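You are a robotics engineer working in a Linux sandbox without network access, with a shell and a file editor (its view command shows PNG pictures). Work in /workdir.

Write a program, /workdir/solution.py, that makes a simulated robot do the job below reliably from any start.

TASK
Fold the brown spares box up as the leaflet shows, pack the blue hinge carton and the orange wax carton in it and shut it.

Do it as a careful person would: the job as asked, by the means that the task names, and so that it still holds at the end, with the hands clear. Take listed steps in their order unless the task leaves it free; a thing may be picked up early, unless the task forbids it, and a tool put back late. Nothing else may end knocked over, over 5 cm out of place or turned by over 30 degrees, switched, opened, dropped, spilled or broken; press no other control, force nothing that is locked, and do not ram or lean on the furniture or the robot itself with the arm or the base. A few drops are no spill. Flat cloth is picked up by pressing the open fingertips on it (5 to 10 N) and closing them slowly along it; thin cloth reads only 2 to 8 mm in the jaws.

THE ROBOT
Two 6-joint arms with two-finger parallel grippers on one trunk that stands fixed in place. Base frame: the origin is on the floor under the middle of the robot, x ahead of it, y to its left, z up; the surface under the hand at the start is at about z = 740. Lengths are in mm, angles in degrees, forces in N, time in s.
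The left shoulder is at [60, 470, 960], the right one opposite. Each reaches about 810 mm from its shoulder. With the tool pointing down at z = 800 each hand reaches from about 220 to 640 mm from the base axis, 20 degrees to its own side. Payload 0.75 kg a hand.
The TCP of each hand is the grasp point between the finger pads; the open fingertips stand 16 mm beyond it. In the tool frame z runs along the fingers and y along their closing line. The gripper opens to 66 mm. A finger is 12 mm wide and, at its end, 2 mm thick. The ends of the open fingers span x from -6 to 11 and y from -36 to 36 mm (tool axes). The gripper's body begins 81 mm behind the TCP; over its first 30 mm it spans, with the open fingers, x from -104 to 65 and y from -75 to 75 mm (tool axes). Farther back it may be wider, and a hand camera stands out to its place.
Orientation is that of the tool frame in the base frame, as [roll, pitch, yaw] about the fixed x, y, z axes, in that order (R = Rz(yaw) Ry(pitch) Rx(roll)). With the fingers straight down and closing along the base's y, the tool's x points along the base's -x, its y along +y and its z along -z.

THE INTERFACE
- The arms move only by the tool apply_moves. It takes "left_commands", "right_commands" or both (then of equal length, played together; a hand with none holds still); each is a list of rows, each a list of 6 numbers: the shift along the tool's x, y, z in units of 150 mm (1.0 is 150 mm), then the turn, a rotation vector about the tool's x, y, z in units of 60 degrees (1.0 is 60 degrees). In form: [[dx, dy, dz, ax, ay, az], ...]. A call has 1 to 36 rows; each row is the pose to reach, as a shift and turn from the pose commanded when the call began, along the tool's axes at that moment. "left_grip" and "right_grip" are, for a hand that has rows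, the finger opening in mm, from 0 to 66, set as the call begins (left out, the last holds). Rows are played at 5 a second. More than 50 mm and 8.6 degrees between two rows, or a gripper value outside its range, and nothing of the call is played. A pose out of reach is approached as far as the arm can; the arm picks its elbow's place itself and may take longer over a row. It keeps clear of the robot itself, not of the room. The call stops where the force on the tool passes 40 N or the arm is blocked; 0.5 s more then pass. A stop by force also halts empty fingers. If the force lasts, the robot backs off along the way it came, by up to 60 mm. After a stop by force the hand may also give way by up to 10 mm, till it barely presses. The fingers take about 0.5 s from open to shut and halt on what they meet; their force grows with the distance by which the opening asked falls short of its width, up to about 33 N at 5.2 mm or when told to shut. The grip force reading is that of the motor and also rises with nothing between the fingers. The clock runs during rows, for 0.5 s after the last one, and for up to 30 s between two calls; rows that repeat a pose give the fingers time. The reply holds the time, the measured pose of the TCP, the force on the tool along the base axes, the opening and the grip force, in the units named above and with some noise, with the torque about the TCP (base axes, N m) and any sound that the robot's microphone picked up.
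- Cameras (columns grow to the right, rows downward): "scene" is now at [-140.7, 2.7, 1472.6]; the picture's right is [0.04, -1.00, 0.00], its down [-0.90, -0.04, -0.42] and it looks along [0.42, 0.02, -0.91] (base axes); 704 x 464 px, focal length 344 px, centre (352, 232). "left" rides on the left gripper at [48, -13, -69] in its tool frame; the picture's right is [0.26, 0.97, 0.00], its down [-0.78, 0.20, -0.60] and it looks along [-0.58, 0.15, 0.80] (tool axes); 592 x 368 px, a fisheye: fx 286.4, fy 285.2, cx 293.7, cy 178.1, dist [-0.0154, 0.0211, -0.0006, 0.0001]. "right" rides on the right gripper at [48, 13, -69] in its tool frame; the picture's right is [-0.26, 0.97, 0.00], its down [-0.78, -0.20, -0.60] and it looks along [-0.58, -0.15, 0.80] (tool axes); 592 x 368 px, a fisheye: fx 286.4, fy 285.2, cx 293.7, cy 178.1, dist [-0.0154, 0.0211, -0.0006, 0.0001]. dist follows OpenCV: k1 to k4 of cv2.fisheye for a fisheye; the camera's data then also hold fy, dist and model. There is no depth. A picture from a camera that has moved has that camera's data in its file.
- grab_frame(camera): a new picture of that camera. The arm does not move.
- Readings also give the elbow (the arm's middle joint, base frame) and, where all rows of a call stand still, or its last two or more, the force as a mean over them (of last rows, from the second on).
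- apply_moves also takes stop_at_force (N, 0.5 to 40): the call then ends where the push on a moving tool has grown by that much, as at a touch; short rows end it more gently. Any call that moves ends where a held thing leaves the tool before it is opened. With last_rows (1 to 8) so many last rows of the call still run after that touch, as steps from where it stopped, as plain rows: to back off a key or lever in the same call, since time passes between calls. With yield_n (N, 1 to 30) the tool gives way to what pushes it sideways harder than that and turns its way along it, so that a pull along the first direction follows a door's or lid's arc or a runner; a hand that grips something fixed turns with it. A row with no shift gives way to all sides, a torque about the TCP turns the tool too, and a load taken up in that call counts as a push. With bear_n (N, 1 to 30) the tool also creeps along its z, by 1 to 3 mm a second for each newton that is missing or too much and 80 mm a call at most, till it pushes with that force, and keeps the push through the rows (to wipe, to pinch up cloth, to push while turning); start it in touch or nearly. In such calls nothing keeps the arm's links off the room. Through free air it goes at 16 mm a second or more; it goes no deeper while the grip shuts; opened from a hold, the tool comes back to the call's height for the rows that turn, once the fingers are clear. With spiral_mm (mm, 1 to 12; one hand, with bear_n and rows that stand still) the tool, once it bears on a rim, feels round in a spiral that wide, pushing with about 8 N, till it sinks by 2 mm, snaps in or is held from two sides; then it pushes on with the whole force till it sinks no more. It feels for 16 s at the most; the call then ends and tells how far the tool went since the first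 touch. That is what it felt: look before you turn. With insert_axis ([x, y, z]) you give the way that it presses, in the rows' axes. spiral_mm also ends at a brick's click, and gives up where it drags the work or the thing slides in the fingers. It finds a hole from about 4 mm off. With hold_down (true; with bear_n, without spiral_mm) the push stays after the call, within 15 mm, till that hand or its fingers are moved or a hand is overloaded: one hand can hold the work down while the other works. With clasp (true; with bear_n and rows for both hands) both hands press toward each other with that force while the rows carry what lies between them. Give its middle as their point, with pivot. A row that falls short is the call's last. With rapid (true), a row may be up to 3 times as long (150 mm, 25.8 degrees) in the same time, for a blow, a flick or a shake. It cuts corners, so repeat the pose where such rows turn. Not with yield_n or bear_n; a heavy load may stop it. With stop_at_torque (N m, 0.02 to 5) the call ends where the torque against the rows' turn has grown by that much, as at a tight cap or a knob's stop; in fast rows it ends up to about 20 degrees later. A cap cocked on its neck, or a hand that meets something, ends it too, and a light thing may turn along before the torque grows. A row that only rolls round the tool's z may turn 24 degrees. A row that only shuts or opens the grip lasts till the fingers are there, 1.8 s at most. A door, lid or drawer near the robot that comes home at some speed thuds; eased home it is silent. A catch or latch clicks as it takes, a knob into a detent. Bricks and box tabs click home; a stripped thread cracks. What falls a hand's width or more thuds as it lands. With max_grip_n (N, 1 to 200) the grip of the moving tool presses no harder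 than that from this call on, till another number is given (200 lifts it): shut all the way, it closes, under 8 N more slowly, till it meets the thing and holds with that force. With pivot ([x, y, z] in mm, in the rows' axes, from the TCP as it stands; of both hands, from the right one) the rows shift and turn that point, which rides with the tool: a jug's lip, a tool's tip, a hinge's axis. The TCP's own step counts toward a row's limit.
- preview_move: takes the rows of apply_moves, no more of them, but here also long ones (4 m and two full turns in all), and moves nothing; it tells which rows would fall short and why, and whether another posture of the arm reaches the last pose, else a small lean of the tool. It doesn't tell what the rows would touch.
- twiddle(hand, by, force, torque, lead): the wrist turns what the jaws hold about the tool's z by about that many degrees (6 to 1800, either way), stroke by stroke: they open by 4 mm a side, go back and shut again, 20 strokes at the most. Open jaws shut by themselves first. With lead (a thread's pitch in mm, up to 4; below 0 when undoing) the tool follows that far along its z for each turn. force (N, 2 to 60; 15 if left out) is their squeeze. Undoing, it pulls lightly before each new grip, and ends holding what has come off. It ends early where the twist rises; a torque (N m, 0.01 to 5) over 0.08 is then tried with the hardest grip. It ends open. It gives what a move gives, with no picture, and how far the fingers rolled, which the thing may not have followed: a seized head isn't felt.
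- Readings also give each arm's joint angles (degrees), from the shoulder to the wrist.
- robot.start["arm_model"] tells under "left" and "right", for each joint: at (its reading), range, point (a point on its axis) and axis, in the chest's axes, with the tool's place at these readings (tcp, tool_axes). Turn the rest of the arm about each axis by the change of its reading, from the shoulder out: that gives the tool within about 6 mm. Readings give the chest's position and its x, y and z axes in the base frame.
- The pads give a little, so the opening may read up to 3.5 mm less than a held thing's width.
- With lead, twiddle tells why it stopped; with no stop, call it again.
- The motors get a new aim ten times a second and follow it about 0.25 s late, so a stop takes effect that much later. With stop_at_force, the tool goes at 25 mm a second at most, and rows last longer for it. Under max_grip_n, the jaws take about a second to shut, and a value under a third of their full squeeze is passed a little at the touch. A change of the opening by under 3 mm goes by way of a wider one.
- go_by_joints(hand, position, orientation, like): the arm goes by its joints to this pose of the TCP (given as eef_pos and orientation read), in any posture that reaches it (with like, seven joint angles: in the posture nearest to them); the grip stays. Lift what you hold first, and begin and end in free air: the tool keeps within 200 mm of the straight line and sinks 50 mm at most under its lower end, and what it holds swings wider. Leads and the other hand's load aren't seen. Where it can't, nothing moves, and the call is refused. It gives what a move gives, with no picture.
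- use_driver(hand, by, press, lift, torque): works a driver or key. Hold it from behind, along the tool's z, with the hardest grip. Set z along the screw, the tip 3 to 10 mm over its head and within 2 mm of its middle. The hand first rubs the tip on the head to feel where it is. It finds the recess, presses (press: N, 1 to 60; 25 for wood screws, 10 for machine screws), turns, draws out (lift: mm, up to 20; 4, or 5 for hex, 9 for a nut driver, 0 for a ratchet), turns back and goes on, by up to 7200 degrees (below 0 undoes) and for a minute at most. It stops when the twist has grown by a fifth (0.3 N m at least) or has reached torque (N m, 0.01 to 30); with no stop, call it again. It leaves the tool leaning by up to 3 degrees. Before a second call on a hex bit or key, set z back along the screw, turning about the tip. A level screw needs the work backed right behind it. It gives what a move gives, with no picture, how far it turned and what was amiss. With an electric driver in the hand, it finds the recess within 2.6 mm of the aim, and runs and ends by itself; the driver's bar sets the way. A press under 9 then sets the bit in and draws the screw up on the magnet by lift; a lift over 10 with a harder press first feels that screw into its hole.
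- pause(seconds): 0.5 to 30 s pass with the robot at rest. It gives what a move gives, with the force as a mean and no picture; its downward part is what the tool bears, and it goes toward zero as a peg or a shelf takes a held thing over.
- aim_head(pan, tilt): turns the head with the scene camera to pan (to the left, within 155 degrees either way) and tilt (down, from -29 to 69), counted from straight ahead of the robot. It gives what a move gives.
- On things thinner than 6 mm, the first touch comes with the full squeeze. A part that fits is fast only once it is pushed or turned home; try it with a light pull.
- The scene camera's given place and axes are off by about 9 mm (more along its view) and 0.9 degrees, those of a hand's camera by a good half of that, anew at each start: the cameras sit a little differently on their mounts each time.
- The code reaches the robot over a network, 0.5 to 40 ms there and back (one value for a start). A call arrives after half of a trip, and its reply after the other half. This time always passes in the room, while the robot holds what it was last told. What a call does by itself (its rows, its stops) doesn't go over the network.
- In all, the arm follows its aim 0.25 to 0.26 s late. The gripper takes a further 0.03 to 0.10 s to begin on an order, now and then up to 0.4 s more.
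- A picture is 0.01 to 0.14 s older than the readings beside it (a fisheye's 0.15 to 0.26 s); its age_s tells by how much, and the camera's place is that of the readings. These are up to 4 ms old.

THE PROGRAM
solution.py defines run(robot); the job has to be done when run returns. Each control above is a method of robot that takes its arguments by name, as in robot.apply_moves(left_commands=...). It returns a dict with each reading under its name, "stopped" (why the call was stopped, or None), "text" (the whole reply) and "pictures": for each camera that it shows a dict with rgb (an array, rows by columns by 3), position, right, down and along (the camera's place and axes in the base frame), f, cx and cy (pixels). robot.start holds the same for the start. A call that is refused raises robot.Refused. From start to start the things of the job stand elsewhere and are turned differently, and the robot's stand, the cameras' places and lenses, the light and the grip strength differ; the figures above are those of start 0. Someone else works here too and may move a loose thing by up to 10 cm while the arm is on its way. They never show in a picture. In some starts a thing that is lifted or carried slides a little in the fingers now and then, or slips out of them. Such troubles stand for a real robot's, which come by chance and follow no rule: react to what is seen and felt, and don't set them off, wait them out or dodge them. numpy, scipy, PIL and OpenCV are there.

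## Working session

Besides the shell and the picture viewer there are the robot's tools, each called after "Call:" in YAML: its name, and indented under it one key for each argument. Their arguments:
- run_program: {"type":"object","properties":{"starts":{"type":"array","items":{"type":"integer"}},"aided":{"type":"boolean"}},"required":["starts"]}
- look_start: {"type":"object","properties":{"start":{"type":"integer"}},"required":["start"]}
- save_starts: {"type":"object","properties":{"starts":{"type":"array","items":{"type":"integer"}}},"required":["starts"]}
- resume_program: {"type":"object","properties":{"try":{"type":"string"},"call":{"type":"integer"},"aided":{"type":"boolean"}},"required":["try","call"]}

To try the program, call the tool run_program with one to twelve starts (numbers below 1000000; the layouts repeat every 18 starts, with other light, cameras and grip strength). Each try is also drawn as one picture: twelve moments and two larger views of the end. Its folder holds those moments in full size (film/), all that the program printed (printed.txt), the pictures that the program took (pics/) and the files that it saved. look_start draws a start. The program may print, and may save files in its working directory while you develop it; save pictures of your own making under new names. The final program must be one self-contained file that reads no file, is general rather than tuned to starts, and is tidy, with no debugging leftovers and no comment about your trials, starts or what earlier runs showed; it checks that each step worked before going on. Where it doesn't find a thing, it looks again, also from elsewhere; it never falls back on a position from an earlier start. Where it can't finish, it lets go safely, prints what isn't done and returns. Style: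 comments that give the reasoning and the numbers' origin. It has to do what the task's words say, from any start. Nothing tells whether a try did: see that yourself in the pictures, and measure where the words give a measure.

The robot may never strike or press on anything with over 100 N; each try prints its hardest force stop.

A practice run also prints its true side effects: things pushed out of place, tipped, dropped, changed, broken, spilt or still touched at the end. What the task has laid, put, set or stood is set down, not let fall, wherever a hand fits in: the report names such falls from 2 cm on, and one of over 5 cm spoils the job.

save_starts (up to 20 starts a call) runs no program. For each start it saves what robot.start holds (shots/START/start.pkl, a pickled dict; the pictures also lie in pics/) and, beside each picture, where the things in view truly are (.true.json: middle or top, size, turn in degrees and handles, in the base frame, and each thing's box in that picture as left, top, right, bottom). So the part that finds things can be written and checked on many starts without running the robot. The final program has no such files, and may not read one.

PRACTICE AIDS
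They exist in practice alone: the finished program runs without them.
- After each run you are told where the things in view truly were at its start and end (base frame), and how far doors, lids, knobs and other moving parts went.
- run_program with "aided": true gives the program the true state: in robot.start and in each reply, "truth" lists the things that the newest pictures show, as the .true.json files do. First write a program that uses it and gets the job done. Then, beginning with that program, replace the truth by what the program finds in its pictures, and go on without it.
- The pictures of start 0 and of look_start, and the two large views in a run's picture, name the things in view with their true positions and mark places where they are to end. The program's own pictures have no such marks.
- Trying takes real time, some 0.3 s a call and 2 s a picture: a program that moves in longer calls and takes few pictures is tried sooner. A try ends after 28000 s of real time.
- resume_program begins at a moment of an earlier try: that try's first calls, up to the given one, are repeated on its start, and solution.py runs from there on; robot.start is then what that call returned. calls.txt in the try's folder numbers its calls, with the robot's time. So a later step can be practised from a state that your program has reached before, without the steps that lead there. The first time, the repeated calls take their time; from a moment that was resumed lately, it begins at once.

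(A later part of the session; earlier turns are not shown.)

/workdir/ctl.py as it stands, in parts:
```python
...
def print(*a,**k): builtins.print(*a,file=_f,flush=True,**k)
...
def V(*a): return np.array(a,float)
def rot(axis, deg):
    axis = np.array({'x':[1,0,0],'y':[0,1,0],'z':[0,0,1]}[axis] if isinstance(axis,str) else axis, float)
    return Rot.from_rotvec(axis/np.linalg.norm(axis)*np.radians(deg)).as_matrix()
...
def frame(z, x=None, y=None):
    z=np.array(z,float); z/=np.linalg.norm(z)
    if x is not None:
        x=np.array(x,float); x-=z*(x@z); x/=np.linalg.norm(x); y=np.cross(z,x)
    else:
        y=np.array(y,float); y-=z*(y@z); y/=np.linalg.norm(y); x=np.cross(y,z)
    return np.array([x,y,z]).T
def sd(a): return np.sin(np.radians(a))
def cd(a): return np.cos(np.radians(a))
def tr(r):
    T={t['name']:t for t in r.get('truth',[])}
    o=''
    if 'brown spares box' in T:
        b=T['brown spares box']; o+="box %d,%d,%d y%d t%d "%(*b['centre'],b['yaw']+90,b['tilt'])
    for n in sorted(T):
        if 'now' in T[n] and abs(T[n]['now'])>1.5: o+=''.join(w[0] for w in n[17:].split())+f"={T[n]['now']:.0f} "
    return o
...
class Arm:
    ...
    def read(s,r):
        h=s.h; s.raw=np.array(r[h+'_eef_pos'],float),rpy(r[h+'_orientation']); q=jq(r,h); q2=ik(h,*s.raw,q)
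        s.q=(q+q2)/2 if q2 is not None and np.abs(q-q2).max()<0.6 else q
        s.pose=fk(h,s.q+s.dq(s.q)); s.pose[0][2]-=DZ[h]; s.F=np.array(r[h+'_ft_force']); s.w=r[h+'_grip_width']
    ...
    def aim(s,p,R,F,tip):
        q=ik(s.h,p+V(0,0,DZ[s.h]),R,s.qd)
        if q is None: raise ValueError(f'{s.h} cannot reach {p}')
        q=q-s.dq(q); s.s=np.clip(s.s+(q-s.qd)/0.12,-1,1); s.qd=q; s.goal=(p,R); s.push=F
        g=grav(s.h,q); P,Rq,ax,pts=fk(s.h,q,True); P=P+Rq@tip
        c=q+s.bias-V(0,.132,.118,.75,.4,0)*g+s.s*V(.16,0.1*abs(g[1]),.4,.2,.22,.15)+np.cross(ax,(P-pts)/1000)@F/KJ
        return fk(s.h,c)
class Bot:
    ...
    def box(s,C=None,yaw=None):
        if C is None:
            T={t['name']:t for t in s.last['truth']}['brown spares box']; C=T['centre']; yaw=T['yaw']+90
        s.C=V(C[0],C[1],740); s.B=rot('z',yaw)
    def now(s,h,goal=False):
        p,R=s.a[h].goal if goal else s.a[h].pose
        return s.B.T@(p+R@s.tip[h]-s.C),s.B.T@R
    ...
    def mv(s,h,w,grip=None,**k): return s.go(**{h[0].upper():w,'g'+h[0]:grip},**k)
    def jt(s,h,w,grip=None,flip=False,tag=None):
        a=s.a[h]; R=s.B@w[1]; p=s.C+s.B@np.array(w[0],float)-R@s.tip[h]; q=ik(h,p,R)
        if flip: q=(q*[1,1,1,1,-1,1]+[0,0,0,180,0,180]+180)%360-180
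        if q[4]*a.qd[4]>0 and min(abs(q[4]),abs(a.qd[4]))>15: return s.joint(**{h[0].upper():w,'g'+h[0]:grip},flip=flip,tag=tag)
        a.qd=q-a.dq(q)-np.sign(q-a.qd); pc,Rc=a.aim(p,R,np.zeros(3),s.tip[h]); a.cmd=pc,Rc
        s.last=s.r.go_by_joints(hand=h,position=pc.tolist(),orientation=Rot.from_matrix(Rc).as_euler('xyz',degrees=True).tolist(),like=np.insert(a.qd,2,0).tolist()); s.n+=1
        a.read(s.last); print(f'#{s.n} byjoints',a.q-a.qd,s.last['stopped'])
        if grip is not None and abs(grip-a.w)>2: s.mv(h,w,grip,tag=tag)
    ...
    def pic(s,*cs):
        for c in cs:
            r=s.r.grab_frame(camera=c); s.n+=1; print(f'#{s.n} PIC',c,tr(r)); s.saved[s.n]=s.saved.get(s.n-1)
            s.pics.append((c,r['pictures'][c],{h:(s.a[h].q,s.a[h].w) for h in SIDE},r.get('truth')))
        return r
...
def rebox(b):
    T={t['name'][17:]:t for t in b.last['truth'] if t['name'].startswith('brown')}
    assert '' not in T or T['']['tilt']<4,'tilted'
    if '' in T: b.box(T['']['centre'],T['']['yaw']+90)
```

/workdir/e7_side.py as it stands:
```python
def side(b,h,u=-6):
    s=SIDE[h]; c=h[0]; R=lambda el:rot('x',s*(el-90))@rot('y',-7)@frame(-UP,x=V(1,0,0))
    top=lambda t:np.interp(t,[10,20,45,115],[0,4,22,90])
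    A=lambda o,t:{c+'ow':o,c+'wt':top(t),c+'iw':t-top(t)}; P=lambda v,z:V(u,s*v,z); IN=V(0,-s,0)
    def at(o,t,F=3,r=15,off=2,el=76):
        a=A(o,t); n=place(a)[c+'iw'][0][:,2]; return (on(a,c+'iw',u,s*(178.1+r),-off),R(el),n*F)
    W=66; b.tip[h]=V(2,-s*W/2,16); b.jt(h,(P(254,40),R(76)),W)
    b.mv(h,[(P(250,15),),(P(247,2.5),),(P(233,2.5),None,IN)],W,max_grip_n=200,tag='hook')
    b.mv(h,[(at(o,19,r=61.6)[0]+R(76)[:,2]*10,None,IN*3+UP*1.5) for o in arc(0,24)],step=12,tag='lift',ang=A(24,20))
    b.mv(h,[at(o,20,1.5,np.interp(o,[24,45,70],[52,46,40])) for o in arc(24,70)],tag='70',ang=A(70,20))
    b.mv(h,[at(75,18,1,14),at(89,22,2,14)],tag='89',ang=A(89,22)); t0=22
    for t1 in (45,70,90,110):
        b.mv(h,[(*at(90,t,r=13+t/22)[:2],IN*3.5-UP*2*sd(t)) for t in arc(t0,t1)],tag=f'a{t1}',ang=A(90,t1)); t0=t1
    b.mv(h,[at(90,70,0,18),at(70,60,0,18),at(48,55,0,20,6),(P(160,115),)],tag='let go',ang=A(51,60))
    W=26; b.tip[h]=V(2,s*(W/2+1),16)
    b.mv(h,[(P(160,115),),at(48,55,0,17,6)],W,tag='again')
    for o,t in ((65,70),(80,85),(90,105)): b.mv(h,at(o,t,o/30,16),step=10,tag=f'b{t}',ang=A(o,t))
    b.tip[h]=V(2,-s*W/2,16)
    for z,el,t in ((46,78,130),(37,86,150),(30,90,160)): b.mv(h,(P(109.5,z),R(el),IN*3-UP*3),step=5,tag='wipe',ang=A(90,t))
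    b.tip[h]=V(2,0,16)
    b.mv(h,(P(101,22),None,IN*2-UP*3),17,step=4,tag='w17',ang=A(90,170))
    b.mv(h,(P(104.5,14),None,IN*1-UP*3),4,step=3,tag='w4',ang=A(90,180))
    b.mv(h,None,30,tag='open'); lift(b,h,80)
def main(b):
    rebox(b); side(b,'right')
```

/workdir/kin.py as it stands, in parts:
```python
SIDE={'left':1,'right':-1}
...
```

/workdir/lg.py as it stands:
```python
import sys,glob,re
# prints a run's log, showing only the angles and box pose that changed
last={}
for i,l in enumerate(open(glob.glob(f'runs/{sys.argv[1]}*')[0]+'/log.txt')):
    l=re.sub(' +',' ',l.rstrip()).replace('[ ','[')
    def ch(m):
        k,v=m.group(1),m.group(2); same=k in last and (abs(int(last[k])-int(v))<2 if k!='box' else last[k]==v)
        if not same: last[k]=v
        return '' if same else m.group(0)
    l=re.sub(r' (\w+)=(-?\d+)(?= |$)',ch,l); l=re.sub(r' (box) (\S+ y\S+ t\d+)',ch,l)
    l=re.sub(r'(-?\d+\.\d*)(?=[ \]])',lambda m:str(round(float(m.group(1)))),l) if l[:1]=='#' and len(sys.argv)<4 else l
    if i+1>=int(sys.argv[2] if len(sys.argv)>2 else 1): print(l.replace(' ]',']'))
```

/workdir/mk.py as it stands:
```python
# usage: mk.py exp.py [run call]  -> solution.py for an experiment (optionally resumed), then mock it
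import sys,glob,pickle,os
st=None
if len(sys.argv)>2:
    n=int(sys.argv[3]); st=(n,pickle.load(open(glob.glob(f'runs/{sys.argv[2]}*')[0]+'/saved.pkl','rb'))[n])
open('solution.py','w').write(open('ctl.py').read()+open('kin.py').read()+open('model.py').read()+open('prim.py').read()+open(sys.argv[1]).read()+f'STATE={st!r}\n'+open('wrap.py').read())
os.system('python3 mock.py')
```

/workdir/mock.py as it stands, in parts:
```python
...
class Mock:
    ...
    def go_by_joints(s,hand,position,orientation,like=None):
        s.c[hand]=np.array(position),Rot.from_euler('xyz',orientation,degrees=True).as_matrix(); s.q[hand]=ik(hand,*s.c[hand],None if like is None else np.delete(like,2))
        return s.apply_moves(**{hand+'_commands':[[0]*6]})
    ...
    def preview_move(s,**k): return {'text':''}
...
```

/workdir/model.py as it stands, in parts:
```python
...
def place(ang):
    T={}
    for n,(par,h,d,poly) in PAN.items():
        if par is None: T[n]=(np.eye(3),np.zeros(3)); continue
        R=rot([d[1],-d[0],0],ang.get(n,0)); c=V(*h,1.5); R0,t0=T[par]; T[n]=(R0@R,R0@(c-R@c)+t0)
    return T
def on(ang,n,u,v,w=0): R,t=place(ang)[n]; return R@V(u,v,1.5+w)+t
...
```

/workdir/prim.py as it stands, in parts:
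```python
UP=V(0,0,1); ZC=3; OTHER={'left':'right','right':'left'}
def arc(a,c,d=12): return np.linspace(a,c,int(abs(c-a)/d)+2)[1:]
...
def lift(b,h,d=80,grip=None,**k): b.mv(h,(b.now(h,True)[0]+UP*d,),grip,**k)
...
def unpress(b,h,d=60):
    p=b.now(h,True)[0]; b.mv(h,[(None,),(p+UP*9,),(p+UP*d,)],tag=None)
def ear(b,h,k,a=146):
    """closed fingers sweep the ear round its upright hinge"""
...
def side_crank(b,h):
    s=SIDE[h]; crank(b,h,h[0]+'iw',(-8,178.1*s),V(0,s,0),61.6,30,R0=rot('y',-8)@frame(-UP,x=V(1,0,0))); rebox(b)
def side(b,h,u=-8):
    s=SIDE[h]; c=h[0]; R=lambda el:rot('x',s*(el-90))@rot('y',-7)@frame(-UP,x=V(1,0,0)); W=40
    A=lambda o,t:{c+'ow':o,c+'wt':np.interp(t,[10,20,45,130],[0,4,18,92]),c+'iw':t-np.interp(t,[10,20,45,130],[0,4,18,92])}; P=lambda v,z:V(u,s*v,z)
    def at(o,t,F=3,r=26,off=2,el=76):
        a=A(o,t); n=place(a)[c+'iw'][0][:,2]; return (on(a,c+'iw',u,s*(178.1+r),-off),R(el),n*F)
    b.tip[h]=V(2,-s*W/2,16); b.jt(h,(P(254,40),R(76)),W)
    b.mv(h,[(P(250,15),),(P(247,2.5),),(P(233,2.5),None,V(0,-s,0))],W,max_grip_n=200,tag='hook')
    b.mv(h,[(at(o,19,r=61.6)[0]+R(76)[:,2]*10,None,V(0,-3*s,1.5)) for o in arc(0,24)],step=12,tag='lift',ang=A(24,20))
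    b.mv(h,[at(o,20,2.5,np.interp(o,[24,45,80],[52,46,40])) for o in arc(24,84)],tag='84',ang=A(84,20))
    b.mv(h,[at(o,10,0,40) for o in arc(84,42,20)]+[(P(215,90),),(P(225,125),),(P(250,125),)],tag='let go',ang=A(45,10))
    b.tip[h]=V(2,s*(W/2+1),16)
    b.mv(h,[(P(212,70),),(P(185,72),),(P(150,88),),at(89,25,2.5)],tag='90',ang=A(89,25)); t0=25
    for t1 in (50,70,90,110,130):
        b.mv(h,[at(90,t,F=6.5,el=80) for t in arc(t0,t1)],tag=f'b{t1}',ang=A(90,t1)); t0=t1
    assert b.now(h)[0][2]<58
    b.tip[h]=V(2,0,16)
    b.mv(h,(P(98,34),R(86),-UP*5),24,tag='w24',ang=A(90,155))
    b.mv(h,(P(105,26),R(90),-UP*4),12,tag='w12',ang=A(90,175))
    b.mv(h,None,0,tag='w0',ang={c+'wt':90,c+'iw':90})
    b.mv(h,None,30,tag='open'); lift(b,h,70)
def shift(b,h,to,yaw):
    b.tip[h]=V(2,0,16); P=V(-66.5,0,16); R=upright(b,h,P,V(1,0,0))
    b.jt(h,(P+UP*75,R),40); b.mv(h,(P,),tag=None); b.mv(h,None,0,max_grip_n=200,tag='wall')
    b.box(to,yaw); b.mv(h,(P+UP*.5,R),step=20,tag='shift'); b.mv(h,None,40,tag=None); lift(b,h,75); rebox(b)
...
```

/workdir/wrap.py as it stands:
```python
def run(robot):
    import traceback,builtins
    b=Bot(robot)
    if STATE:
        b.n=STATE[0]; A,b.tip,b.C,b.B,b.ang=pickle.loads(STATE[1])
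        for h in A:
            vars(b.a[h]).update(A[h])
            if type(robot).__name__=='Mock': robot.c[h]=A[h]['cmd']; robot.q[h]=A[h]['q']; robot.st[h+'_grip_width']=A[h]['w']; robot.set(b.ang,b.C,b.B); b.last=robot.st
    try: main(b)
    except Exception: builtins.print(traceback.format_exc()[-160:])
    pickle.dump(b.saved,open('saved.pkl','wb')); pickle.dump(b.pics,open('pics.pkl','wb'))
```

Call:
resume_program:
  try: "043_start3"
  call: 146
  aided: true

```text
start 3: the program ran to its end; ended at 289 s after 8 calls; force stops 0; side effects: spares box is still touched; picture: runs/044_start3/film.png
truly, at the start (base frame, mm): brown spares box middle [304.0, 30.0, 741.0], turned -93.0 degrees; blue hinge carton middle [433.0, 365.0, 749.0], turned 136.0 degrees; brown spares box inside top [308.0, 30.0, 743.0], turned -93.0 degrees; orange wax carton middle [458.0, -264.0, 749.0], turned 51.0 degrees; brown spares box left wall top middle [314.0, 205.0, 741.0], turned to 0.0 degrees (shut 90.0, open 0.0); brown spares box left outer wall middle [312.0, 170.0, 741.0], turned to 0.0 degrees (shut 90.0, open 0.0); brown spares box left back ear middle [408.0, 159.0, 741.0], turned to 0.0 degrees (shut 90.0, open 0.0); brown spares box left inner wall middle [316.0, 239.0, 741.0], turned to 0.0 degrees (shut 90.0, open 0.0); brown spares box right outer wall middle [296.0, -110.0, 741.0], turned to 0.0 degrees (shut 90.0, open 0.0); brown spares box right back ear middle [392.0, -110.0, 741.0], turned to 0.0 degrees (shut 90.0, open 0.0); brown spares box right wall top middle [294.0, -144.0, 741.0], turned to 0.0 degrees (shut 90.0, open 0.0); brown spares box right inner wall middle [292.0, -179.0, 741.0], turned to 0.0 degrees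 (shut 90.0, open 0.0); brown spares box right front ear middle [199.0, -99.0, 741.0], turned to -0.0 degrees (shut 90.0, open 0.0); brown spares box left front ear middle [215.0, 170.0, 741.0], turned to -0.0 degrees (shut 90.0, open 0.0); brown spares box left lid wing middle [507.0, 139.0, 741.0], turned to 0.0 degrees (shut 90.0, open 0.0); brown spares box back wall middle [402.0, 24.0, 741.0], turned to -0.0 degrees (shut 90.0, open 0.0)
truly, at the end (base frame, mm): brown spares box middle [433.0, 13.0, 741.0], turned -86.0 degrees; blue hinge carton middle [397.0, 451.0, 749.0], turned -180.0 degrees; brown spares box inside top [437.0, 13.0, 743.0], turned -86.0 degrees; orange wax carton middle [517.0, -289.0, 749.0], turned 90.0 degrees; brown spares box right wall top middle [441.0, -92.0, 805.0], turned to 83.3 degrees (shut 90.0, open 0.0); brown spares box right inner wall middle [441.0, -88.0, 774.0], turned to 96.1 degrees (shut 90.0, open 0.0); brown spares box right outer wall middle [441.0, -96.0, 773.0], turned to 89.6 degrees (shut 90.0, open 0.0); brown spares box left outer wall middle [423.0, 152.0, 742.0], turned to 0.1 degrees (shut 90.0, open 0.0); brown spares box front wall middle [366.0, 8.0, 773.0], turned to 87.9 degrees (shut 90.0, open 0.0); brown spares box right lid wing middle [515.0, -102.0, 871.0], turned to 1.3 degrees (shut 90.0, open 0.0); brown spares box right back ear middle [480.0, -89.0, 774.0], turned to 89.6 degrees (shut 90.0, open 0.0); brown spares box left front ear middle [339.0, 135.0, 771.0], turned to -36.4 degrees (shut 90.0, open 0.0); brown spares box back wall middle [502.0, 18.0, 773.0], turned to 86.0 degrees (shut 90.0, open 0.0); brown spares box left wall top middle [421.0, 187.0, 742.0], turned to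 -0.6 degrees (shut 90.0, open 0.0); brown spares box left back ear middle [508.0, 149.0, 771.0], turned to -31.2 degrees (shut 90.0, open 0.0); brown spares box lid middle [507.0, 18.0, 869.0], turned to 1.3 degrees (shut 90.0, open 0.0)
truly, parts that move: brown spares box left wall top turns from 90 (shut) to 0 (open) degrees: 0 at the start, -0.7 to 0 on the way, -0.6 at the end; brown spares box left outer wall turns from 90 (shut) to 0 (open) degrees: 0 at the start, 0 to 0.1 on the way, 0.1 at the end; brown spares box left back ear turns from 90 (shut) to 0 (open) degrees: 0 at the start, -31.2 to 0 on the way, -31.2 at the end; brown spares box left inner wall turns from 90 (shut) to 0 (open) degrees: 0 at the start, 0 to 0 on the way, 0 at the end; brown spares box right outer wall turns from 90 (shut) to 0 (open) degrees: 0 at the start, 0 to 90.4 on the way, 89.6 at the end; brown spares box right back ear turns from 90 (shut) to 0 (open) degrees: 0 at the start, 0 to 90.5 on the way, 89.6 at the end; brown spares box right wall top turns from 90 (shut) to 0 (open) degrees: 0 at the start, -0.7 to 99.1 on the way, 83.3 at the end; brown spares box right inner wall turns from 90 (shut) to 0 (open) degrees: 0 at the start, 0 to 108.7 on the way, 96.1 at the end
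```

```bash
cd /workdir; python3 lg.py 044 1 x
```

```text
#147 low R [-3.6 -93.7 19.2] e[2.4 1.3 4.2] F[-4 -4 7] w34.3 box 433,13,741 y4 t0 bw=86 fw=89 lbe=-31 lfe=-36 rbe=90 rfe=90 riw=52 row=90 rwt=99
#148 w16 R [-2.9 -102.9 21.8] e[3.1 -1.9 1.8] F[15 12 -7] w16.6 riw=94 rwt=76
#149 w0 R [-2.8 -106.7 22.7] e[3.2 -1.7 0.7] F[16 13 -10] w8.4 riw=109 rwt=72
#150 w0 R [-3.1 -106.4 23.] e[2.9 -1.4 1.] F[15 13 -8] w8.4
#151 w12 R [-4.5 -107.3 21.8] e[1.5 -2.3 -0.2] F[12 10 -6] w12.5 riw=102 rwt=78
 NOTE heard click, click
#152 down R [-7.1 -108. 9.6] e[-1.1 -3. -2.4] F[-7 -6 5] w12.5 riw=97 rwt=83
#153 open R [-7.3 -108.3 8.5] e[-1.3 -3.3 -3.5] F[-8 -7 4] w29.5
#154 R [-3.6 -104.6 92.6] e[2.4 0.4 0.6] F[2 2 -6] w29.5
```

```bash
cd /workdir
python3 - <<'E'
import re
s=open('/workdir/prim.py').read()
i=s.index('def side(b'); j=s.index('def shift(')
new='''def side(b,h,u=-6):
    s=SIDE[h]; c=h[0]; R=lambda el:rot('x',s*(el-90))@rot('y',-7)@frame(-UP,x=V(1,0,0))
    top=lambda t:np.interp(t,[10,20,45,115],[0,4,22,90])
    A=lambda o,t:{c+'ow':o,c+'wt':top(t),c+'iw':t-top(t)}; P=lambda v,z:V(u,s*v,z); IN=V(0,-s,0)
    def at(o,t,F=3,r=15,off=2,el=76):
        a=A(o,t); n=place(a)[c+'iw'][0][:,2]; return (on(a,c+'iw',u,s*(178.1+r),-off),R(el),n*F)
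    W=66; b.tip[h]=V(2,-s*W/2,16); b.jt(h,(P(254,40),R(76)),W)
    b.mv(h,[(P(250,15),),(P(247,2.5),),(P(233,2.5),None,IN)],W,max_grip_n=200,tag='hook')
    b.mv(h,[(at(o,19,r=61.6)[0]+R(76)[:,2]*10,None,IN*3+UP*1.5) for o in arc(0,24)],step=12,tag='lift',ang=A(24,20))
    b.mv(h,[at(o,20,1.5,np.interp(o,[24,45,70],[52,46,40])) for o in arc(24,70)]+[at(75,18,1,14),at(89,22,2,14)],tag='89',ang=A(89,22))
    b.mv(h,[(*at(90,t,r=13+t/22)[:2],IN*3.5-UP*2*sd(t)) for t in arc(22,110)],tag='top',ang=A(90,110))
    b.mv(h,[at(90,70,0,18),at(70,60,0,18),at(48,55,0,20,6),(P(160,115),)],tag='let go',ang=A(51,60))
    W=28; b.tip[h]=V(2,s*(W/2+1),16)
    b.mv(h,[(P(160,115),),at(48,55,0,18,6)],W,tag=None)
    b.mv(h,[at(o,t,o/30,17) for o,t in ((65,70),(80,85),(90,105))],step=10,tag='again',ang=A(90,105))
    b.tip[h]=V(2,-s*W/2,16)
    b.mv(h,[(P(109.5,z),R(el),IN*3-UP*3) for z,el in ((46,78),(37,86),(30,90),(14,90))],step=6,tag='wipe',ang=A(90,155))
    b.tip[h]=V(2,0,16)
    b.mv(h,(P(101,21),None,UP*2),16,step=3,tag='w16',ang=A(90,170))
    for i in range(3):
        b.mv(h,(P(105,23),None,UP*2),7,step=2,tag='w7',ang=A(90,180)); heard=b.last.get('heard','')
        b.mv(h,[(P(105,23),)]*2+[(P(105.5,11),None,-IN*1.5)],12,step=3,tag='down'); heard+=b.last.get('heard','')
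        if 'click' in heard or type(b.r).__name__=='Mock': break
    else: assert 0,'no click'
    b.mv(h,None,30,tag=None); lift(b,h,80)
def hold(b,h,v=55):
    s=SIDE[h]; b.tip[h]=V(2,0,16); P=V(-66.5,s*v,24); R=rot('x',-s*12)@frame(-UP,x=V(0,-s,0))
    b.jt(h,(P+UP*75,R),36); b.mv(h,(P,),tag=None); b.mv(h,None,0,max_grip_n=200,tag=None); b.mv(h,(None,None,-UP*8),tag='hold'); rebox(b)
def unhold(b,h):
    b.mv(h,(None,),tag=None); b.mv(h,None,30,tag=None); lift(b,h,75)
def away(b,h): b.jt(h,(V(-70,260*SIDE[h],170),aim(-60*SIDE[h],80)))
'''
open('/workdir/prim.py','w').write(s[:i]+new+s[j:])
E
cat > e8.py <<'E'
def pack(b,h,name):
    s=SIDE[h]; T={t['name']:t for t in b.last['truth']}[name]; keep=b.C,b.B; b.box((0,0),0); b.tip[h]=V(2,0,16)
    p=V(*T['centre'][:2],5); R0=rot('y',-15)@frame(-UP,x=V(1,0,0)); out=p-V(60,470*s,0)
    yaw=max((T['yaw'],T['yaw']+180),key=lambda y:V(cd(y),sd(y),0)@out); R=rot('z',yaw)@R0
    b.jt(h,(p+UP*80,R),66); b.mv(h,(p,),tag=None); b.mv(h,None,30,max_grip_n=20,tag='carton'); w=b.a[h].w
    lift(b,h,105,tag=None); b.C,b.B=keep; q=V(2,36*s,8.5)
    b.jt(h,(q+V(-25,100*s,100),R0)); b.mv(h,[(q+V(-25,0,100),),(q+UP*70,)],tag='over'); b.mv(h,[(q+UP*8,),(q,)],tag='in')
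    b.mv(h,None,w+8,tag='open'); b.mv(h,[(q+UP*30,),(q+V(-25,0,100),)],tag='out'); away(b,h)
def main(b):
    b.ang.update(row=90,rwt=90,riw=90)
    rebox(b); unpress(b,'left',100); away(b,'left'); hold(b,'right')
    ear(b,'left',1); ear(b,'left',-1); side_crank(b,'left'); side(b,'left'); away(b,'left'); unhold(b,'right'); away(b,'right'); b.pic('scene'); rebox(b)
    pack(b,'left','blue hinge carton'); pack(b,'right','orange wax carton'); b.pic('scene')
E
Q=1 python3 mk.py e8.py 044 154
```

```text
#155 None | l[41, 27, 102, 52, 31, -79]
#156 None | l[35, 0, 117, 1, 55, -26]
#159 None | r[49, 34, 81, 15, 56, 132]
#160 None | r[49, 41, 84, 16, 47, 130]
#161 None | r[49, 41, 84, 16, 47, 130]
#162 hold | r[49, 41, 84, 16, 47, 130]
#163 None | l[16, 49, 71, 53, 69, -84]
#164 ear0 | l[18, 58, 67, 55, 65, -86] | l.f--lbe -1@29
#165 ear 50 | l[23, 41, 103, 78, 45, -81]
#166 ear 100 | l[32, 38, 110, 103, 32, -68]
#167 ear 146 | l[39, 39, 107, 128, 21, -58]
#169 ear off | l[23, 30, 110, 77, 43, -69]
#170 None | l[51, 15, 121, 12, 24, -20]
#171 ear0 | l[51, 24, 122, 22, 15, -31]
#172 ear 50 | l[36, 29, 116, 62, 23, -85] | l.f+-lfe -1@15
#173 ear 100 | l[34, 35, 109, 78, 32, -102]
#174 ear 146 | l[35, 40, 106, 88, 42, -111]
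#176 ear off | l[32, 22, 116, 56, 30, -80]
#178 None | l[38, 25, 107, -8, 41, -137]
#179 down | l[38, 32, 107, -9, 34, -136] | l.f--table -0
#180 pinch | l[38, 32, 107, -9, 34, -135] | l.f--liw -1@58
#181 rock | l[49, 46, 82, -29, 74, -119] | l.rail-lfe 6
#182 off | l[39, 26, 105, -11, 44, -134]
#183 None | l[31, 22, 115, 12, 31, -158]
#184 hook | l[34, 29, 112, 13, 26, -157]
#185 lift | l[36, 23, 108, 8, 36, -150]
#186 89 | l[46, 32, 87, 2, 47, -134]
#187 top | l[48, 37, 82, 1, 46, -132] | HANDS 14 f+ cam
#188 let go | l[42, 23, 96, 4, 47, -140]
#189 None | l[38, 24, 106, 7, 37, -147]
#190 again | l[44, 32, 94, 3, 40, -138]
#191 wipe | l[49, 43, 82, -10, 52, -125] | l.f+-liw -1@29 | l.f--lfe -1@15 | HANDS 24 rail cam
#192 w16 | l[48, 42, 83, -10, 52, -126] | l.f--lfe -1@38 | HANDS 29 rail cam
#193 w7 | l[48, 41, 84, -10, 51, -126] | l.f--lfe -1@15 | HANDS 33 rail cam
#194 down | l[48, 42, 84, -10, 50, -126] | l.f--lfe -1@15 | HANDS 34 rail cam
#195 None | l[48, 42, 84, -10, 50, -126] | HANDS 34 rail cam
#196  | l[48, 34, 82, -10, 60, -127]
#197 None | l[34, -1, 118, 2, 54, -26]
#198 None | r[49, 41, 84, 16, 47, 130]
#199 None | r[49, 41, 84, 16, 47, 130]
#200  | r[49, 34, 81, 15, 56, 132]
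#202 None | r[30, 5, 111, 11, 55, -35]
#205 None | l[12, 13, 121, 11, 35, 135]
#206 None | l[12, 25, 123, 20, 22, 125]
#207 carton | l[12, 25, 123, 20, 22, 125]
#208 None | l[12, 9, 119, 10, 40, 137]
#211 None | l[50, 24, 96, -19, 52, -119]
#212 over | l[55, 44, 67, -18, 62, -117]
#213 in | l[55, 51, 69, -19, 54, -115]
#214 open | l[55, 51, 69, -19, 54, -115]
#215 out | l[57, 39, 70, -18, 64, -116]
#216 None | l[34, -1, 118, 2, 54, -26]
#218 None | r[23, 20, 109, 16, 38, 146]
#219 None | r[23, 31, 110, 20, 26, 141]
#220 carton | r[23, 31, 110, 20, 26, 141]
#221 None | r[23, 17, 107, 15, 42, 147]
#224 None | r[47, 27, 91, -9, 51, -127]
#225 over | r[53, 47, 61, -8, 62, -124]
#226 in | r[53, 53, 63, -9, 54, -122]
#227 open | r[53, 53, 63, -9, 54, -122]
#228 out | r[55, 41, 66, -8, 64, -122]
#229 None | r[30, 5, 111, 11, 55, -35]
mock ok 76 calls 2 pics 146 s
```

```bash
cd /workdir; sed -i "s/def hold(b,h,v=55)/def hold(b,h,v=62)/; s/rot('x',-s\*12)@frame(-UP,x=V(0,-s,0))/rot('x',-s*15)@frame(-UP,x=V(0,-s,0))/" prim.py; python3 mk.py e8.py 044 154
```

```text
#164 ear0 | l[18, 58, 67, 55, 65, -86] | l.f--lbe -1@29
#172 ear 50 | l[36, 29, 116, 62, 23, -85] | l.f+-lfe -1@15
#179 down | l[38, 32, 107, -9, 34, -136] | l.f--table -0
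#180 pinch | l[38, 32, 107, -9, 34, -135] | l.f--liw -1@58
#181 rock | l[49, 46, 82, -29, 74, -119] | l.rail-lfe 6
#187 top | l[48, 37, 82, 1, 46, -132] | HANDS 26 f+ cam
#191 wipe | l[49, 43, 82, -10, 52, -125] | l.f+-liw -1@29 | l.f--lfe -1@15
#192 w16 | l[48, 42, 83, -10, 52, -126] | l.f--lfe -1@38
#193 w7 | l[48, 41, 84, -10, 51, -126] | l.f--lfe -1@15
#194 down | l[48, 42, 84, -10, 50, -126] | l.f--lfe -1@15
mock ok 76 calls 2 pics 146 s
```

Call:
resume_program:
  try: "044_start3"
  call: 154
  aided: true

```text
start 3: the program ran to its end; ended at 379 s after 45 calls; force stops 0; side effects: spares box front is still touched; spares box left inner is still touched; picture: runs/045_start3/film.png
truly, at the start (base frame, mm): brown spares box middle [304.0, 30.0, 741.0], turned -93.0 degrees; blue hinge carton middle [433.0, 365.0, 749.0], turned 136.0 degrees; brown spares box inside top [308.0, 30.0, 743.0], turned -93.0 degrees; orange wax carton middle [458.0, -264.0, 749.0], turned 51.0 degrees; brown spares box left wall top middle [314.0, 205.0, 741.0], turned to 0.0 degrees (shut 90.0, open 0.0); brown spares box left outer wall middle [312.0, 170.0, 741.0], turned to 0.0 degrees (shut 90.0, open 0.0); brown spares box left back ear middle [408.0, 159.0, 741.0], turned to 0.0 degrees (shut 90.0, open 0.0); brown spares box left inner wall middle [316.0, 239.0, 741.0], turned to 0.0 degrees (shut 90.0, open 0.0); brown spares box right outer wall middle [296.0, -110.0, 741.0], turned to 0.0 degrees (shut 90.0, open 0.0); brown spares box right back ear middle [392.0, -110.0, 741.0], turned to 0.0 degrees (shut 90.0, open 0.0); brown spares box right wall top middle [294.0, -144.0, 741.0], turned to 0.0 degrees (shut 90.0, open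 0.0); brown spares box right inner wall middle [292.0, -179.0, 741.0], turned to 0.0 degrees (shut 90.0, open 0.0); brown spares box right front ear middle [199.0, -99.0, 741.0], turned to -0.0 degrees (shut 90.0, open 0.0); brown spares box left front ear middle [215.0, 170.0, 741.0], turned to -0.0 degrees (shut 90.0, open 0.0); brown spares box left lid wing middle [507.0, 139.0, 741.0], turned to 0.0 degrees (shut 90.0, open 0.0); brown spares box back wall middle [402.0, 24.0, 741.0], turned to -0.0 degrees (shut 90.0, open 0.0)
truly, at the end (base frame, mm): brown spares box middle [432.0, 12.0, 742.0], turned -86.0 degrees; blue hinge carton middle [397.0, 451.0, 749.0], turned -180.0 degrees; brown spares box inside top [436.0, 12.0, 744.0], turned -86.0 degrees; orange wax carton middle [517.0, -289.0, 749.0], turned 90.0 degrees; brown spares box left outer wall middle [424.0, 119.0, 775.0], turned to 89.9 degrees (shut 90.0, open 0.0); brown spares box left front ear middle [387.0, 113.0, 773.0], turned to 89.6 degrees (shut 90.0, open 0.0); brown spares box left back ear middle [462.0, 119.0, 775.0], turned to 89.6 degrees (shut 90.0, open 0.0); brown spares box front wall middle [366.0, 6.0, 774.0], turned to 90.1 degrees (shut 90.0, open 0.0); brown spares box right inner wall middle [440.0, -90.0, 774.0], turned to 96.0 degrees (shut 90.0, open 0.0); brown spares box right outer wall middle [440.0, -97.0, 773.0], turned to 89.6 degrees (shut 90.0, open 0.0); brown spares box right wall top middle [440.0, -94.0, 805.0], turned to 83.3 degrees (shut 90.0, open 0.0); brown spares box left lid wing middle [497.0, 137.0, 873.0], turned to 0.1 degrees (shut 90.0, open 0.0); brown spares box back wall middle [500.0, 17.0, 774.0], turned to 86.0 degrees (shut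 90.0, open 0.0); brown spares box lid middle [506.0, 16.0, 870.0], turned to 0.8 degrees (shut 90.0, open 0.0); brown spares box right lid wing middle [515.0, -104.0, 871.0], turned to 1.2 degrees (shut 90.0, open 0.0); brown spares box tuck flap middle [511.0, 16.0, 963.0], turned to -0.0 degrees (shut 90.0, open 0.0)
truly, parts that move: brown spares box left wall top turns from 90 (shut) to 0 (open) degrees: 0 at the start, -1 to 98.7 on the way, 69.3 at the end; brown spares box left outer wall turns from 90 (shut) to 0 (open) degrees: 0 at the start, -0.1 to 90.4 on the way, 89.9 at the end; brown spares box left back ear turns from 90 (shut) to 0 (open) degrees: 0 at the start, -31.2 to 147.4 on the way, 89.6 at the end; brown spares box left inner wall turns from 90 (shut) to 0 (open) degrees: 0 at the start, 0 to 110 on the way, 109.4 at the end; brown spares box right outer wall turns from 90 (shut) to 0 (open) degrees: 0 at the start, 0 to 90.4 on the way, 89.6 at the end; brown spares box right back ear turns from 90 (shut) to 0 (open) degrees: 0 at the start, 0 to 90 on the way, 89.6 at the end; brown spares box right wall top turns from 90 (shut) to 0 (open) degrees: 0 at the start, 0 to 99.1 on the way, 83.3 at the end; brown spares box right inner wall turns from 90 (shut) to 0 (open) degrees: 0 at the start, 0 to 108.7 on the way, 96 at the end
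                               ~~~~^^^^^^^^^^
  File "solution.py", line 351, in side
    else: assert 0,'no click'
                 ^
AssertionError: no click
```

```bash
cd /workdir; python3 lg.py 045
```

```text
#162 hold R [-67 -61 22] e[-1 1 -2] F[-3 -2 11] w2 box 433,12,742 y4 t0 bw=86 fw=88 lfe=-36 rbe=90 riw=96 row=90 rwt=83
#164 ear0 L [111 132 18] e[-1 0 -3] F[-12 6 6] w0 box 433,12,741 y4 t0 lbe=-28
#165 ear 50 L [31 138 27] e[-1 -1 0] F[12 -4 -10] w0 box 433,13,742 y4 t0 lbe=53
#166 ear 100 L [19 101 30] e[1 0 1] F[9 -5 -9] w0 lbe=100
#167 ear 146 L [36 69 29] e[1 1 0] F[-6 7 6] w0 box 433,12,742 y4 t0 lbe=146
#168 wait
#169 ear off L [26 152 77] e[1 2 -2] F[10 -5 -8] w0 box 433,12,741 y4 t0 lbe=82
#171 ear0 L [-112 130 19] e[0 -1 -2] F[2 1 4] w0.0
#172 ear 50 L [-30 140 29] e[2 1 1] F[-8 5 6] w0 lfe=55
#173 ear 100 L [-19 99 30] e[-1 -2 2] F[-6 6 5] w0 lfe=104
#174 ear 146 L [-37 67 30] e[-2 -1 1] F[-6 6 6] w0 box 433,12,742 y4 t0 lfe=146
#175 wait
#176 ear off L [-25 150 82] e[-1 0 3] F[8 -6 -7] w0 lfe=81
#179 down L [-8 177 3] e[0 -1 0] F[-4 3 26] w66 box 433,12,741 y4 t0
#180 pinch L [-8 177 2] e[0 0 0] F[-8 7 24] w61.9
#181 rock L [-8 178 2] e[0 0 -1] F[-5 6 20] w59 liw=31 lwt=2
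#182 off L [-6 178 52] e[2 1 0] F[9 -8 -5] w66 box 433,12,742 y4 t0 liw=9
#184 hook L [-6 238 2] e[0 5 0] F[-8 10 4] w66.0
#185 lift L [-4 211 64] e[1 -5 2] F[0 2 -9] w66 box 433,12,741 y4 t0 liw=26 low=16 lwt=12
#186 89 L [-5 104 86] e[1 -2 1] F[-7 11 1] w66 box 433,12,742 y4 t0 lbe=90 lfe=90 liw=16 low=90 lwt=5
#187 top L [-5 78 64] e[1 -6 3] F[1 1 6] w66 box 433,12,741 y4 t0 liw=24 lwt=76
#188 let go L [-6 157 115] e[0 -3 0] F[0 -1 -7] w66 lbe=83 lfe=86 liw=12 low=46 lwt=37
#190 again L [-5 89 62] e[1 4 -1] F[-7 9 7] w28 lbe=90 lfe=90 liw=20 low=90 lwt=88
#191 wipe L [-4 108 15] e[2 -1 1] F[2 2 7] w29 box 434,11,741 y4 t0 liw=59 lwt=99
STOP stopped in row 3 (left hand): the held thing left the tool; the comman
#193 w16 L [-2 101 27] e[4 0 6] F[5 -6 -4] w16 R [-67 -61 22] e[0 0 -2] F[4 3 6] w2 box 434,11,742 y4 t1 fw=90 liw=94 lwt=76
#194 w7 L [-1 103 30] e[5 -2 6] F[5 -6 -10] w9 box 434,10,743 y3 t1 liw=110 lwt=70
#195 down L [-2 103 20] e[4 -2 9] F[-2 1 6] w12 box 433,10,741 y4 t0
#196 w7 L [-3 105 26] e[3 0 3] F[2 -2 -16] w9 box 433,12,745 y4 t2
#197 down L [-1 104 20] e[5 -1 9] F[0 -1 5] w12 box 433,11,742 y4 t0
#198 w7 L [-3 106 25] e[3 1 2] F[2 -1 -15] w9 box 432,13,746 y4 t2
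#199 down L [-1 105 19] e[5 0 8] F[0 -1 4] w12 box 432,12,742 y4 t0
```

```bash
cd /workdir; grep -rh "STOP" runs/*/log.txt | cut -c1-400 | sort | uniq -c | sort -rn | head -12; grep -rh "^abs\|byjoints" runs/03*/log.txt | head
```

```text
      2 STOP stopped in row 2 (right hand): the force on the tool passed its limit at 40 N (t
      2 STOP stopped in row 2 (left hand): the force on the tool passed its limit at 42 N (the readings are from after the stop); the commanded pose is now the measured one
      2 STOP stopped in row 2 (left hand): the force on the tool passed its limit at 40 N (th
      2 STOP stopped in row 1 (right hand): the held thing left the tool; the commanded pose 
      2 STOP stopped in row 1 (right hand): the force on the tool changed by as much as was asked; the commanded pose now lies on the row's line, as far along as the tool got
      2 STOP stopped in row 1 (left hand): the force on the tool changed by as much as was asked; the commanded pose now lies on the row's line, as far along as the tool got
      1 STOP stopped in row 8 (left hand): the force on the tool passed its limit at 40 N (the readings are from after the stop); the commanded pose is now the measured one
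      1 STOP stopped in row 4 (right hand): the held thing left the tool; the commanded pose 
      1 STOP stopped in row 4 (right hand): the force on the tool passed its limit at 40 N (t
      1 STOP stopped in row 4 (left hand): the held thing left the tool; the commanded pose i
      1 STOP stopped in row 4 (left hand): the force on the tool passed its limit at 46 N (the readings are from after the stop); the commanded pose is now the measured one
      1 STOP stopped in row 4 (left hand): the force on the tool passed its limit at 40 N (the readings are from after the stop); the commanded pose is now the measured one
```

```bash
cd /workdir; grep -h "^abs\|byjoints" runs/*/log.txt | tail -8; cat > e9.py <<'E'
def main(b):
    h='left'; s=1; u=-6; P=lambda v,z:V(u,s*v,z); IN=V(0,-s,0); b.tip[h]=V(2,0,16)
    am=b.r.apply_moves
    class Spy:
        def __getattr__(s,n): return getattr(r0,n)
        def apply_moves(s,**k):
            r=am(**k)
            if r['stopped']: print(r['text'])
            return r
    r0=b.r
    if type(r0).__name__!='Mock': b.r=Spy()
    b.mv(h,(P(101,21),None,UP*2),16,step=3,tag='w16')
    for g in SIDE:
        a=b.a[g]; t=b.last['t']
        try:
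            b.last=b.r.go_by_joints(hand=g,position=a.cmd[0].tolist(),orientation=Rot.from_matrix(a.cmd[1]).as_euler('xyz',degrees=True).tolist(),like=np.insert(a.q,2,0).tolist()); b.n+=1
            a.read(b.last); print('sync',g,b.last['t']-t,b.last['stopped'],b.now(g)[0]-b.now(g,True)[0],tr(b.last),b.last['text'][:300])
        except r0.Refused as e: print('refused',e)
    print(b.r.preview_move(left_commands=[[0,0,-.1,0,0,0],[4,0,0,0,0,0]]))
    b.mv(h,(P(105,21),None,UP*0),7,step=2,tag='w7')
    b.mv(h,[(P(106,21),)]*2,12,tag='w12')
    b.mv(h,[(P(106,11),None,-IN*1.5-UP*2)],step=3,tag='down')
    b.mv(h,[(P(106,11),None,-IN*1.5-UP*2)],18,step=3,tag='w18')
E
python3 mk.py e9.py 045 191
```

```text
abs right [-1.8  1.1 -8.3] [-0.4 -1.4 -0.   0.1 -0.1 -0.3] None 4.1
abs left [-1.1 -0.5 -6.7] [-0.  -1.2 -0.  -0.2 -0.1 -0.1] None 2.5
abs right [-1.7  0.4 -8.3] [-0.3 -1.4 -0.1  0.1 -0.1 -0.3] None 4.1
abs left [-1.2 -0.8 -6.2] [-0.1 -1.2  0.1 -0.2 -0.2 -0.2] None 2.5
abs right [-2.1  0.3 -7.8] [-0.2 -1.2 -0.2 -0.  -0.  -0.1] None 4.0
#43 byjoints [ 0.   0.1  0.1  0.1 -0.1  0.2] None
abs left [-1.2 -0.8 -6.2] [-0.1 -1.2  0.1 -0.2 -0.2 -0.2] None 2.5
abs right [-2.1  0.3 -7.8] [-0.2 -1.2 -0.2 -0.  -0.  -0.1] None 4.0
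#192 w16 | l[48, 42, 83, -10, 52, -126] | l.f+-liw -1@23 | l.f--lfe -1@38
#195 w7 | l[48, 41, 84, -10, 51, -126] | l.f+-liw -1@32 | l.f--lfe -1@15
#196 w12 | l[48, 41, 84, -10, 51, -126] | l.f+-liw -1@26 | l.f--lfe -1@22
#197 down | l[48, 42, 84, -10, 50, -126] | l.f+-liw -1@30 | l.f--lfe -1@22 | l.f--lbe -1@39
#198 w18 | l[48, 42, 84, -10, 50, -126] | l.f+-liw -1@36
mock ok 7 calls 0 pics 6 s
```

Call:
resume_program:
  try: "045_start3"
  call: 191
  aided: true

```text
start 3: the program ran to its end; ended at 375 s after 9 calls; force stops 0; side effects: spares box front is still touched; spares box left inner is still touched; picture: runs/046_start3/film.png
truly, at the start (base frame, mm): brown spares box middle [304.0, 30.0, 741.0], turned -93.0 degrees; blue hinge carton middle [433.0, 365.0, 749.0], turned 136.0 degrees; brown spares box inside top [308.0, 30.0, 743.0], turned -93.0 degrees; orange wax carton middle [458.0, -264.0, 749.0], turned 51.0 degrees; brown spares box left wall top middle [314.0, 205.0, 741.0], turned to 0.0 degrees (shut 90.0, open 0.0); brown spares box left outer wall middle [312.0, 170.0, 741.0], turned to 0.0 degrees (shut 90.0, open 0.0); brown spares box left back ear middle [408.0, 159.0, 741.0], turned to 0.0 degrees (shut 90.0, open 0.0); brown spares box left inner wall middle [316.0, 239.0, 741.0], turned to 0.0 degrees (shut 90.0, open 0.0); brown spares box right outer wall middle [296.0, -110.0, 741.0], turned to 0.0 degrees (shut 90.0, open 0.0); brown spares box right back ear middle [392.0, -110.0, 741.0], turned to 0.0 degrees (shut 90.0, open 0.0); brown spares box right wall top middle [294.0, -144.0, 741.0], turned to 0.0 degrees (shut 90.0, open 0.0); brown spares box right inner wall middle [292.0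, -179.0, 741.0], turned to 0.0 degrees (shut 90.0, open 0.0); brown spares box right front ear middle [199.0, -99.0, 741.0], turned to -0.0 degrees (shut 90.0, open 0.0); brown spares box left front ear middle [215.0, 170.0, 741.0], turned to -0.0 degrees (shut 90.0, open 0.0); brown spares box left lid wing middle [507.0, 139.0, 741.0], turned to 0.0 degrees (shut 90.0, open 0.0); brown spares box back wall middle [402.0, 24.0, 741.0], turned to -0.0 degrees (shut 90.0, open 0.0)
truly, at the end (base frame, mm): brown spares box middle [433.0, 10.0, 741.0], turned -86.0 degrees; blue hinge carton middle [397.0, 451.0, 749.0], turned -180.0 degrees; brown spares box inside top [437.0, 10.0, 743.0], turned -86.0 degrees; orange wax carton middle [517.0, -289.0, 749.0], turned 90.0 degrees; brown spares box left outer wall middle [426.0, 118.0, 773.0], turned to 89.9 degrees (shut 90.0, open 0.0); brown spares box left front ear middle [390.0, 113.0, 772.0], turned to 89.6 degrees (shut 90.0, open 0.0); brown spares box right front ear middle [403.0, -97.0, 772.0], turned to 89.6 degrees (shut 90.0, open 0.0); brown spares box left back ear middle [465.0, 117.0, 774.0], turned to 89.6 degrees (shut 90.0, open 0.0); brown spares box front wall middle [367.0, 6.0, 773.0], turned to 89.7 degrees (shut 90.0, open 0.0); brown spares box right inner wall middle [440.0, -91.0, 774.0], turned to 96.0 degrees (shut 90.0, open 0.0); brown spares box right outer wall middle [440.0, -98.0, 773.0], turned to 89.6 degrees (shut 90.0, open 0.0); brown spares box right wall top middle [440.0, -95.0, 805.0], turned to 83.3 degrees (shut 90.0, open 0.0); brown spares box back wall middle [502.0, 14.0, 773.0], turned to 86.0 degrees (shut 90.0, open 0.0); brown spares box left lid wing middle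 [500.0, 135.0, 871.0], turned to 0.1 degrees (shut 90.0, open 0.0); brown spares box lid middle [507.0, 15.0, 869.0], turned to 0.9 degrees (shut 90.0, open 0.0); brown spares box right lid wing middle [515.0, -106.0, 871.0], turned to 1.2 degrees (shut 90.0, open 0.0)
truly, parts that move: brown spares box left wall top turns from 90 (shut) to 0 (open) degrees: 0 at the start, -1 to 98.7 on the way, 69.3 at the end; brown spares box left outer wall turns from 90 (shut) to 0 (open) degrees: 0 at the start, -0.1 to 90.4 on the way, 89.9 at the end; brown spares box left back ear turns from 90 (shut) to 0 (open) degrees: 0 at the start, -31.2 to 147.4 on the way, 89.6 at the end; brown spares box left inner wall turns from 90 (shut) to 0 (open) degrees: 0 at the start, 0 to 110.7 on the way, 109.4 at the end; brown spares box right outer wall turns from 90 (shut) to 0 (open) degrees: 0 at the start, 0 to 89.6 on the way, 89.6 at the end; brown spares box right back ear turns from 90 (shut) to 0 (open) degrees: 0 at the start, 0 to 0 on the way, 0 at the end; brown spares box right wall top turns from 90 (shut) to 0 (open) degrees: 0 at the start, 0 to 83.3 on the way, 83.3 at the end; brown spares box right inner wall turns from 90 (shut) to 0 (open) degrees: 0 at the start, 0 to 96.1 on the way, 96 at the end
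```

```bash
cd /workdir; cut -c1-900 runs/046*/log.txt
```

```text
t: 367.4
left_eef_pos: [418.8, 110.1, 774.6]
left_orientation: [-177.9, -8.9, 0.0]
left_ft_force: [1.4, -1.5, -0.4]
left_torque: [0.17, 0.23, 0.08]
left_grip_width: 19.0
left_finger_force: 0.6
left_joint angles: [48.3, 42.1, 0.0, 82.5, -10.4, 51.4, -125.4]
left_elbow: [223.0, 287.0, 1142.9]
right_eef_pos: [375.1, -59.7, 781.2]
right_orientation: [-177.0, -17.9, 87.4]
right_ft_force: [1.3, 1.7, -0.4]
right_torque: [-0.2, 0.0, -0.04]
right_grip_width: 1.9
right_finger_force: 32.8
right_joint angles: [47.2, 39.6, 0.0, 87.9, 20.8, 42.5, 125.1]
right_elbow: [221.0, -296.0, 1153.1]
left joints allow a turn about the tool's z of: [50.0, -300.0]
chest position: [-0.1, -0.1, 960.1]
chest axes: [[1.0, 0.0, 0.0], [0.0, 1.0, 0.0], [0.0, 0.0, 1.0]]
head pan, tilt: [0.0, 55.1]
stopped in row 3 (left hand): the held thing left the tool; the commanded pose is now the measured one
STOP stopped in row 3 (left hand): the held thing left the tool; the comman
#193 w16 L [ -1.4 101.   28.7] e[ 4.6 -0.   7.7] F[ 5 -4 -9] w15.8 R [-66.5 -61.5  22.3] e[-0.1 -0.5 -1.7] F[-5 -5  5] w1.9 box 434,10,742 y4 t0 bw=86 fw=90 lbe=90 lfe=90 liw=100 low=89 lwt=73 riw=96 row=90 rwt=83 
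sync left 0.6999999999999886 None [4.6 0.4 8.4] box 433,10,741 y3 t0 bw=86 fw=90 lbe=90 lfe=90 liw=99 low=89 lwt=73 riw=96 row=90 rwt=83  t: 369.3
left_eef_pos: [421.5, 110.4, 785.7]
left_orientation: [-178.2, -9.6, -0.2]
left_ft_force: [-0.6, 0.2, -3.4]
left_torque: [-0.17, -0.22, -0.07]
left_grip_width: 15.8
left_finger_force: 0.0
left_joint angles: [48.1, 40.8, 0.0, 82.6, -10.6, 51.9, -125.8]
left_elbow: [221.0, 290.0, 1147.9]
righ
sync right 0.6999999999999886 None [-0.7 -0.6 -1.8] box 433,10,742 y4 t0 bw=86 fw=90 lbe=90 lfe=90 liw=95 low=89 lwt=75 riw=96 row=90 rwt=83  t: 370.0
left_eef_pos: [420.8, 109.9, 785.9]
left_orientation: [-178.1, -9.5, -0.3]
left_ft_force: [-0.1, -0.5, 0.0]
left_torque: [-0.06, -0.12, -0.09]
left_grip_width: 16.3
left_finger_force: 1.5
left_joint angles: [48.2, 40.8, 0.0, 82.6, -10.6, 52.0, -125.8]
left_elbow: [221.0, 290.0, 1147.9]
righ
{'stopped': None, 'text': 'left hand would fall short: row 2 (row 2: joint 2 at its end (1 is at the shoulder); short by 449.0 mm and 0.0 degrees; no clear posture reaches the last pose from here)', 'left hand would fall short': 'row 2 (row 2: joint 2 at its end (1 is at the shoulder); short by 449.0 mm and 0.0 degrees; no clear posture reaches the last pose from here)', 'truth': [{'name': 'brown spares box', 'centre': [433.0, 10.0, 742.0], 'size': [216.0, 133.0, 3.0], 'yaw': -86.0, 'tilt': 0, 'foot_top_z': [740.0, 743.0]}, {'name': 'blue hinge carton', 'centre': [397.0, 451.0, 749.0], 'size': [100.0, 52.0, 19.0], 'yaw': -180.0, 'tilt': 0, 'foot_top_z': [740.0, 759.0]}, {'name': 'brown spares box inside', 'top': [437.0, 11.0, 743.0], 'size': [172.0, 106.0], 'yaw': -86.0}, {'name': 'orange wax carton', 'centre': [517.0, -289.0, 749.0], 'size': [90.0, 45.0, 18.0], 'yaw': 90.0, 'tilt': 0, '
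#196 w7 L [ -1.6 103.5  29.5] e[ 4.4 -1.5  8.5] F[  8 -10   0] w8.4 box 433,10,741 y4 t0 bw=86 fw=90 lbe=90 lfe=90 liw=111 low=90 lwt=69 riw=96 row=90 rwt=83 
#197 w12 L [ -2.4 104.6  29.4] e[ 3.6 -1.4  8.4] F[ 1 -2 -2] w12.5 box 433,10,742 y4 t0 bw=86 fw=90 lbe=90 lfe=90 liw=109 low=90 lwt=69 riw=96 row=90 rwt=83 
#198 down L [ -7.6 104.3  11.5] e[-1.6 -1.7  0.5] F[ 1 -4  7] w13.0 box 433,10,741 y4 t0 bw=86 fw=90 lbe=90 lfe=90 liw=109 low=90 lwt=69 riw=96 row=90 rwt=83 
#199 w18 L [ -8.  107.1   8.1] e[-2.   1.1 -2.9] F[-5  4  6] w18.7 box 433,10,741 y4 t0 bw=86 fw=90 lbe=90 lfe=90 liw=109 low=90 lwt=69 riw=96 row=90 rwt=83 
```

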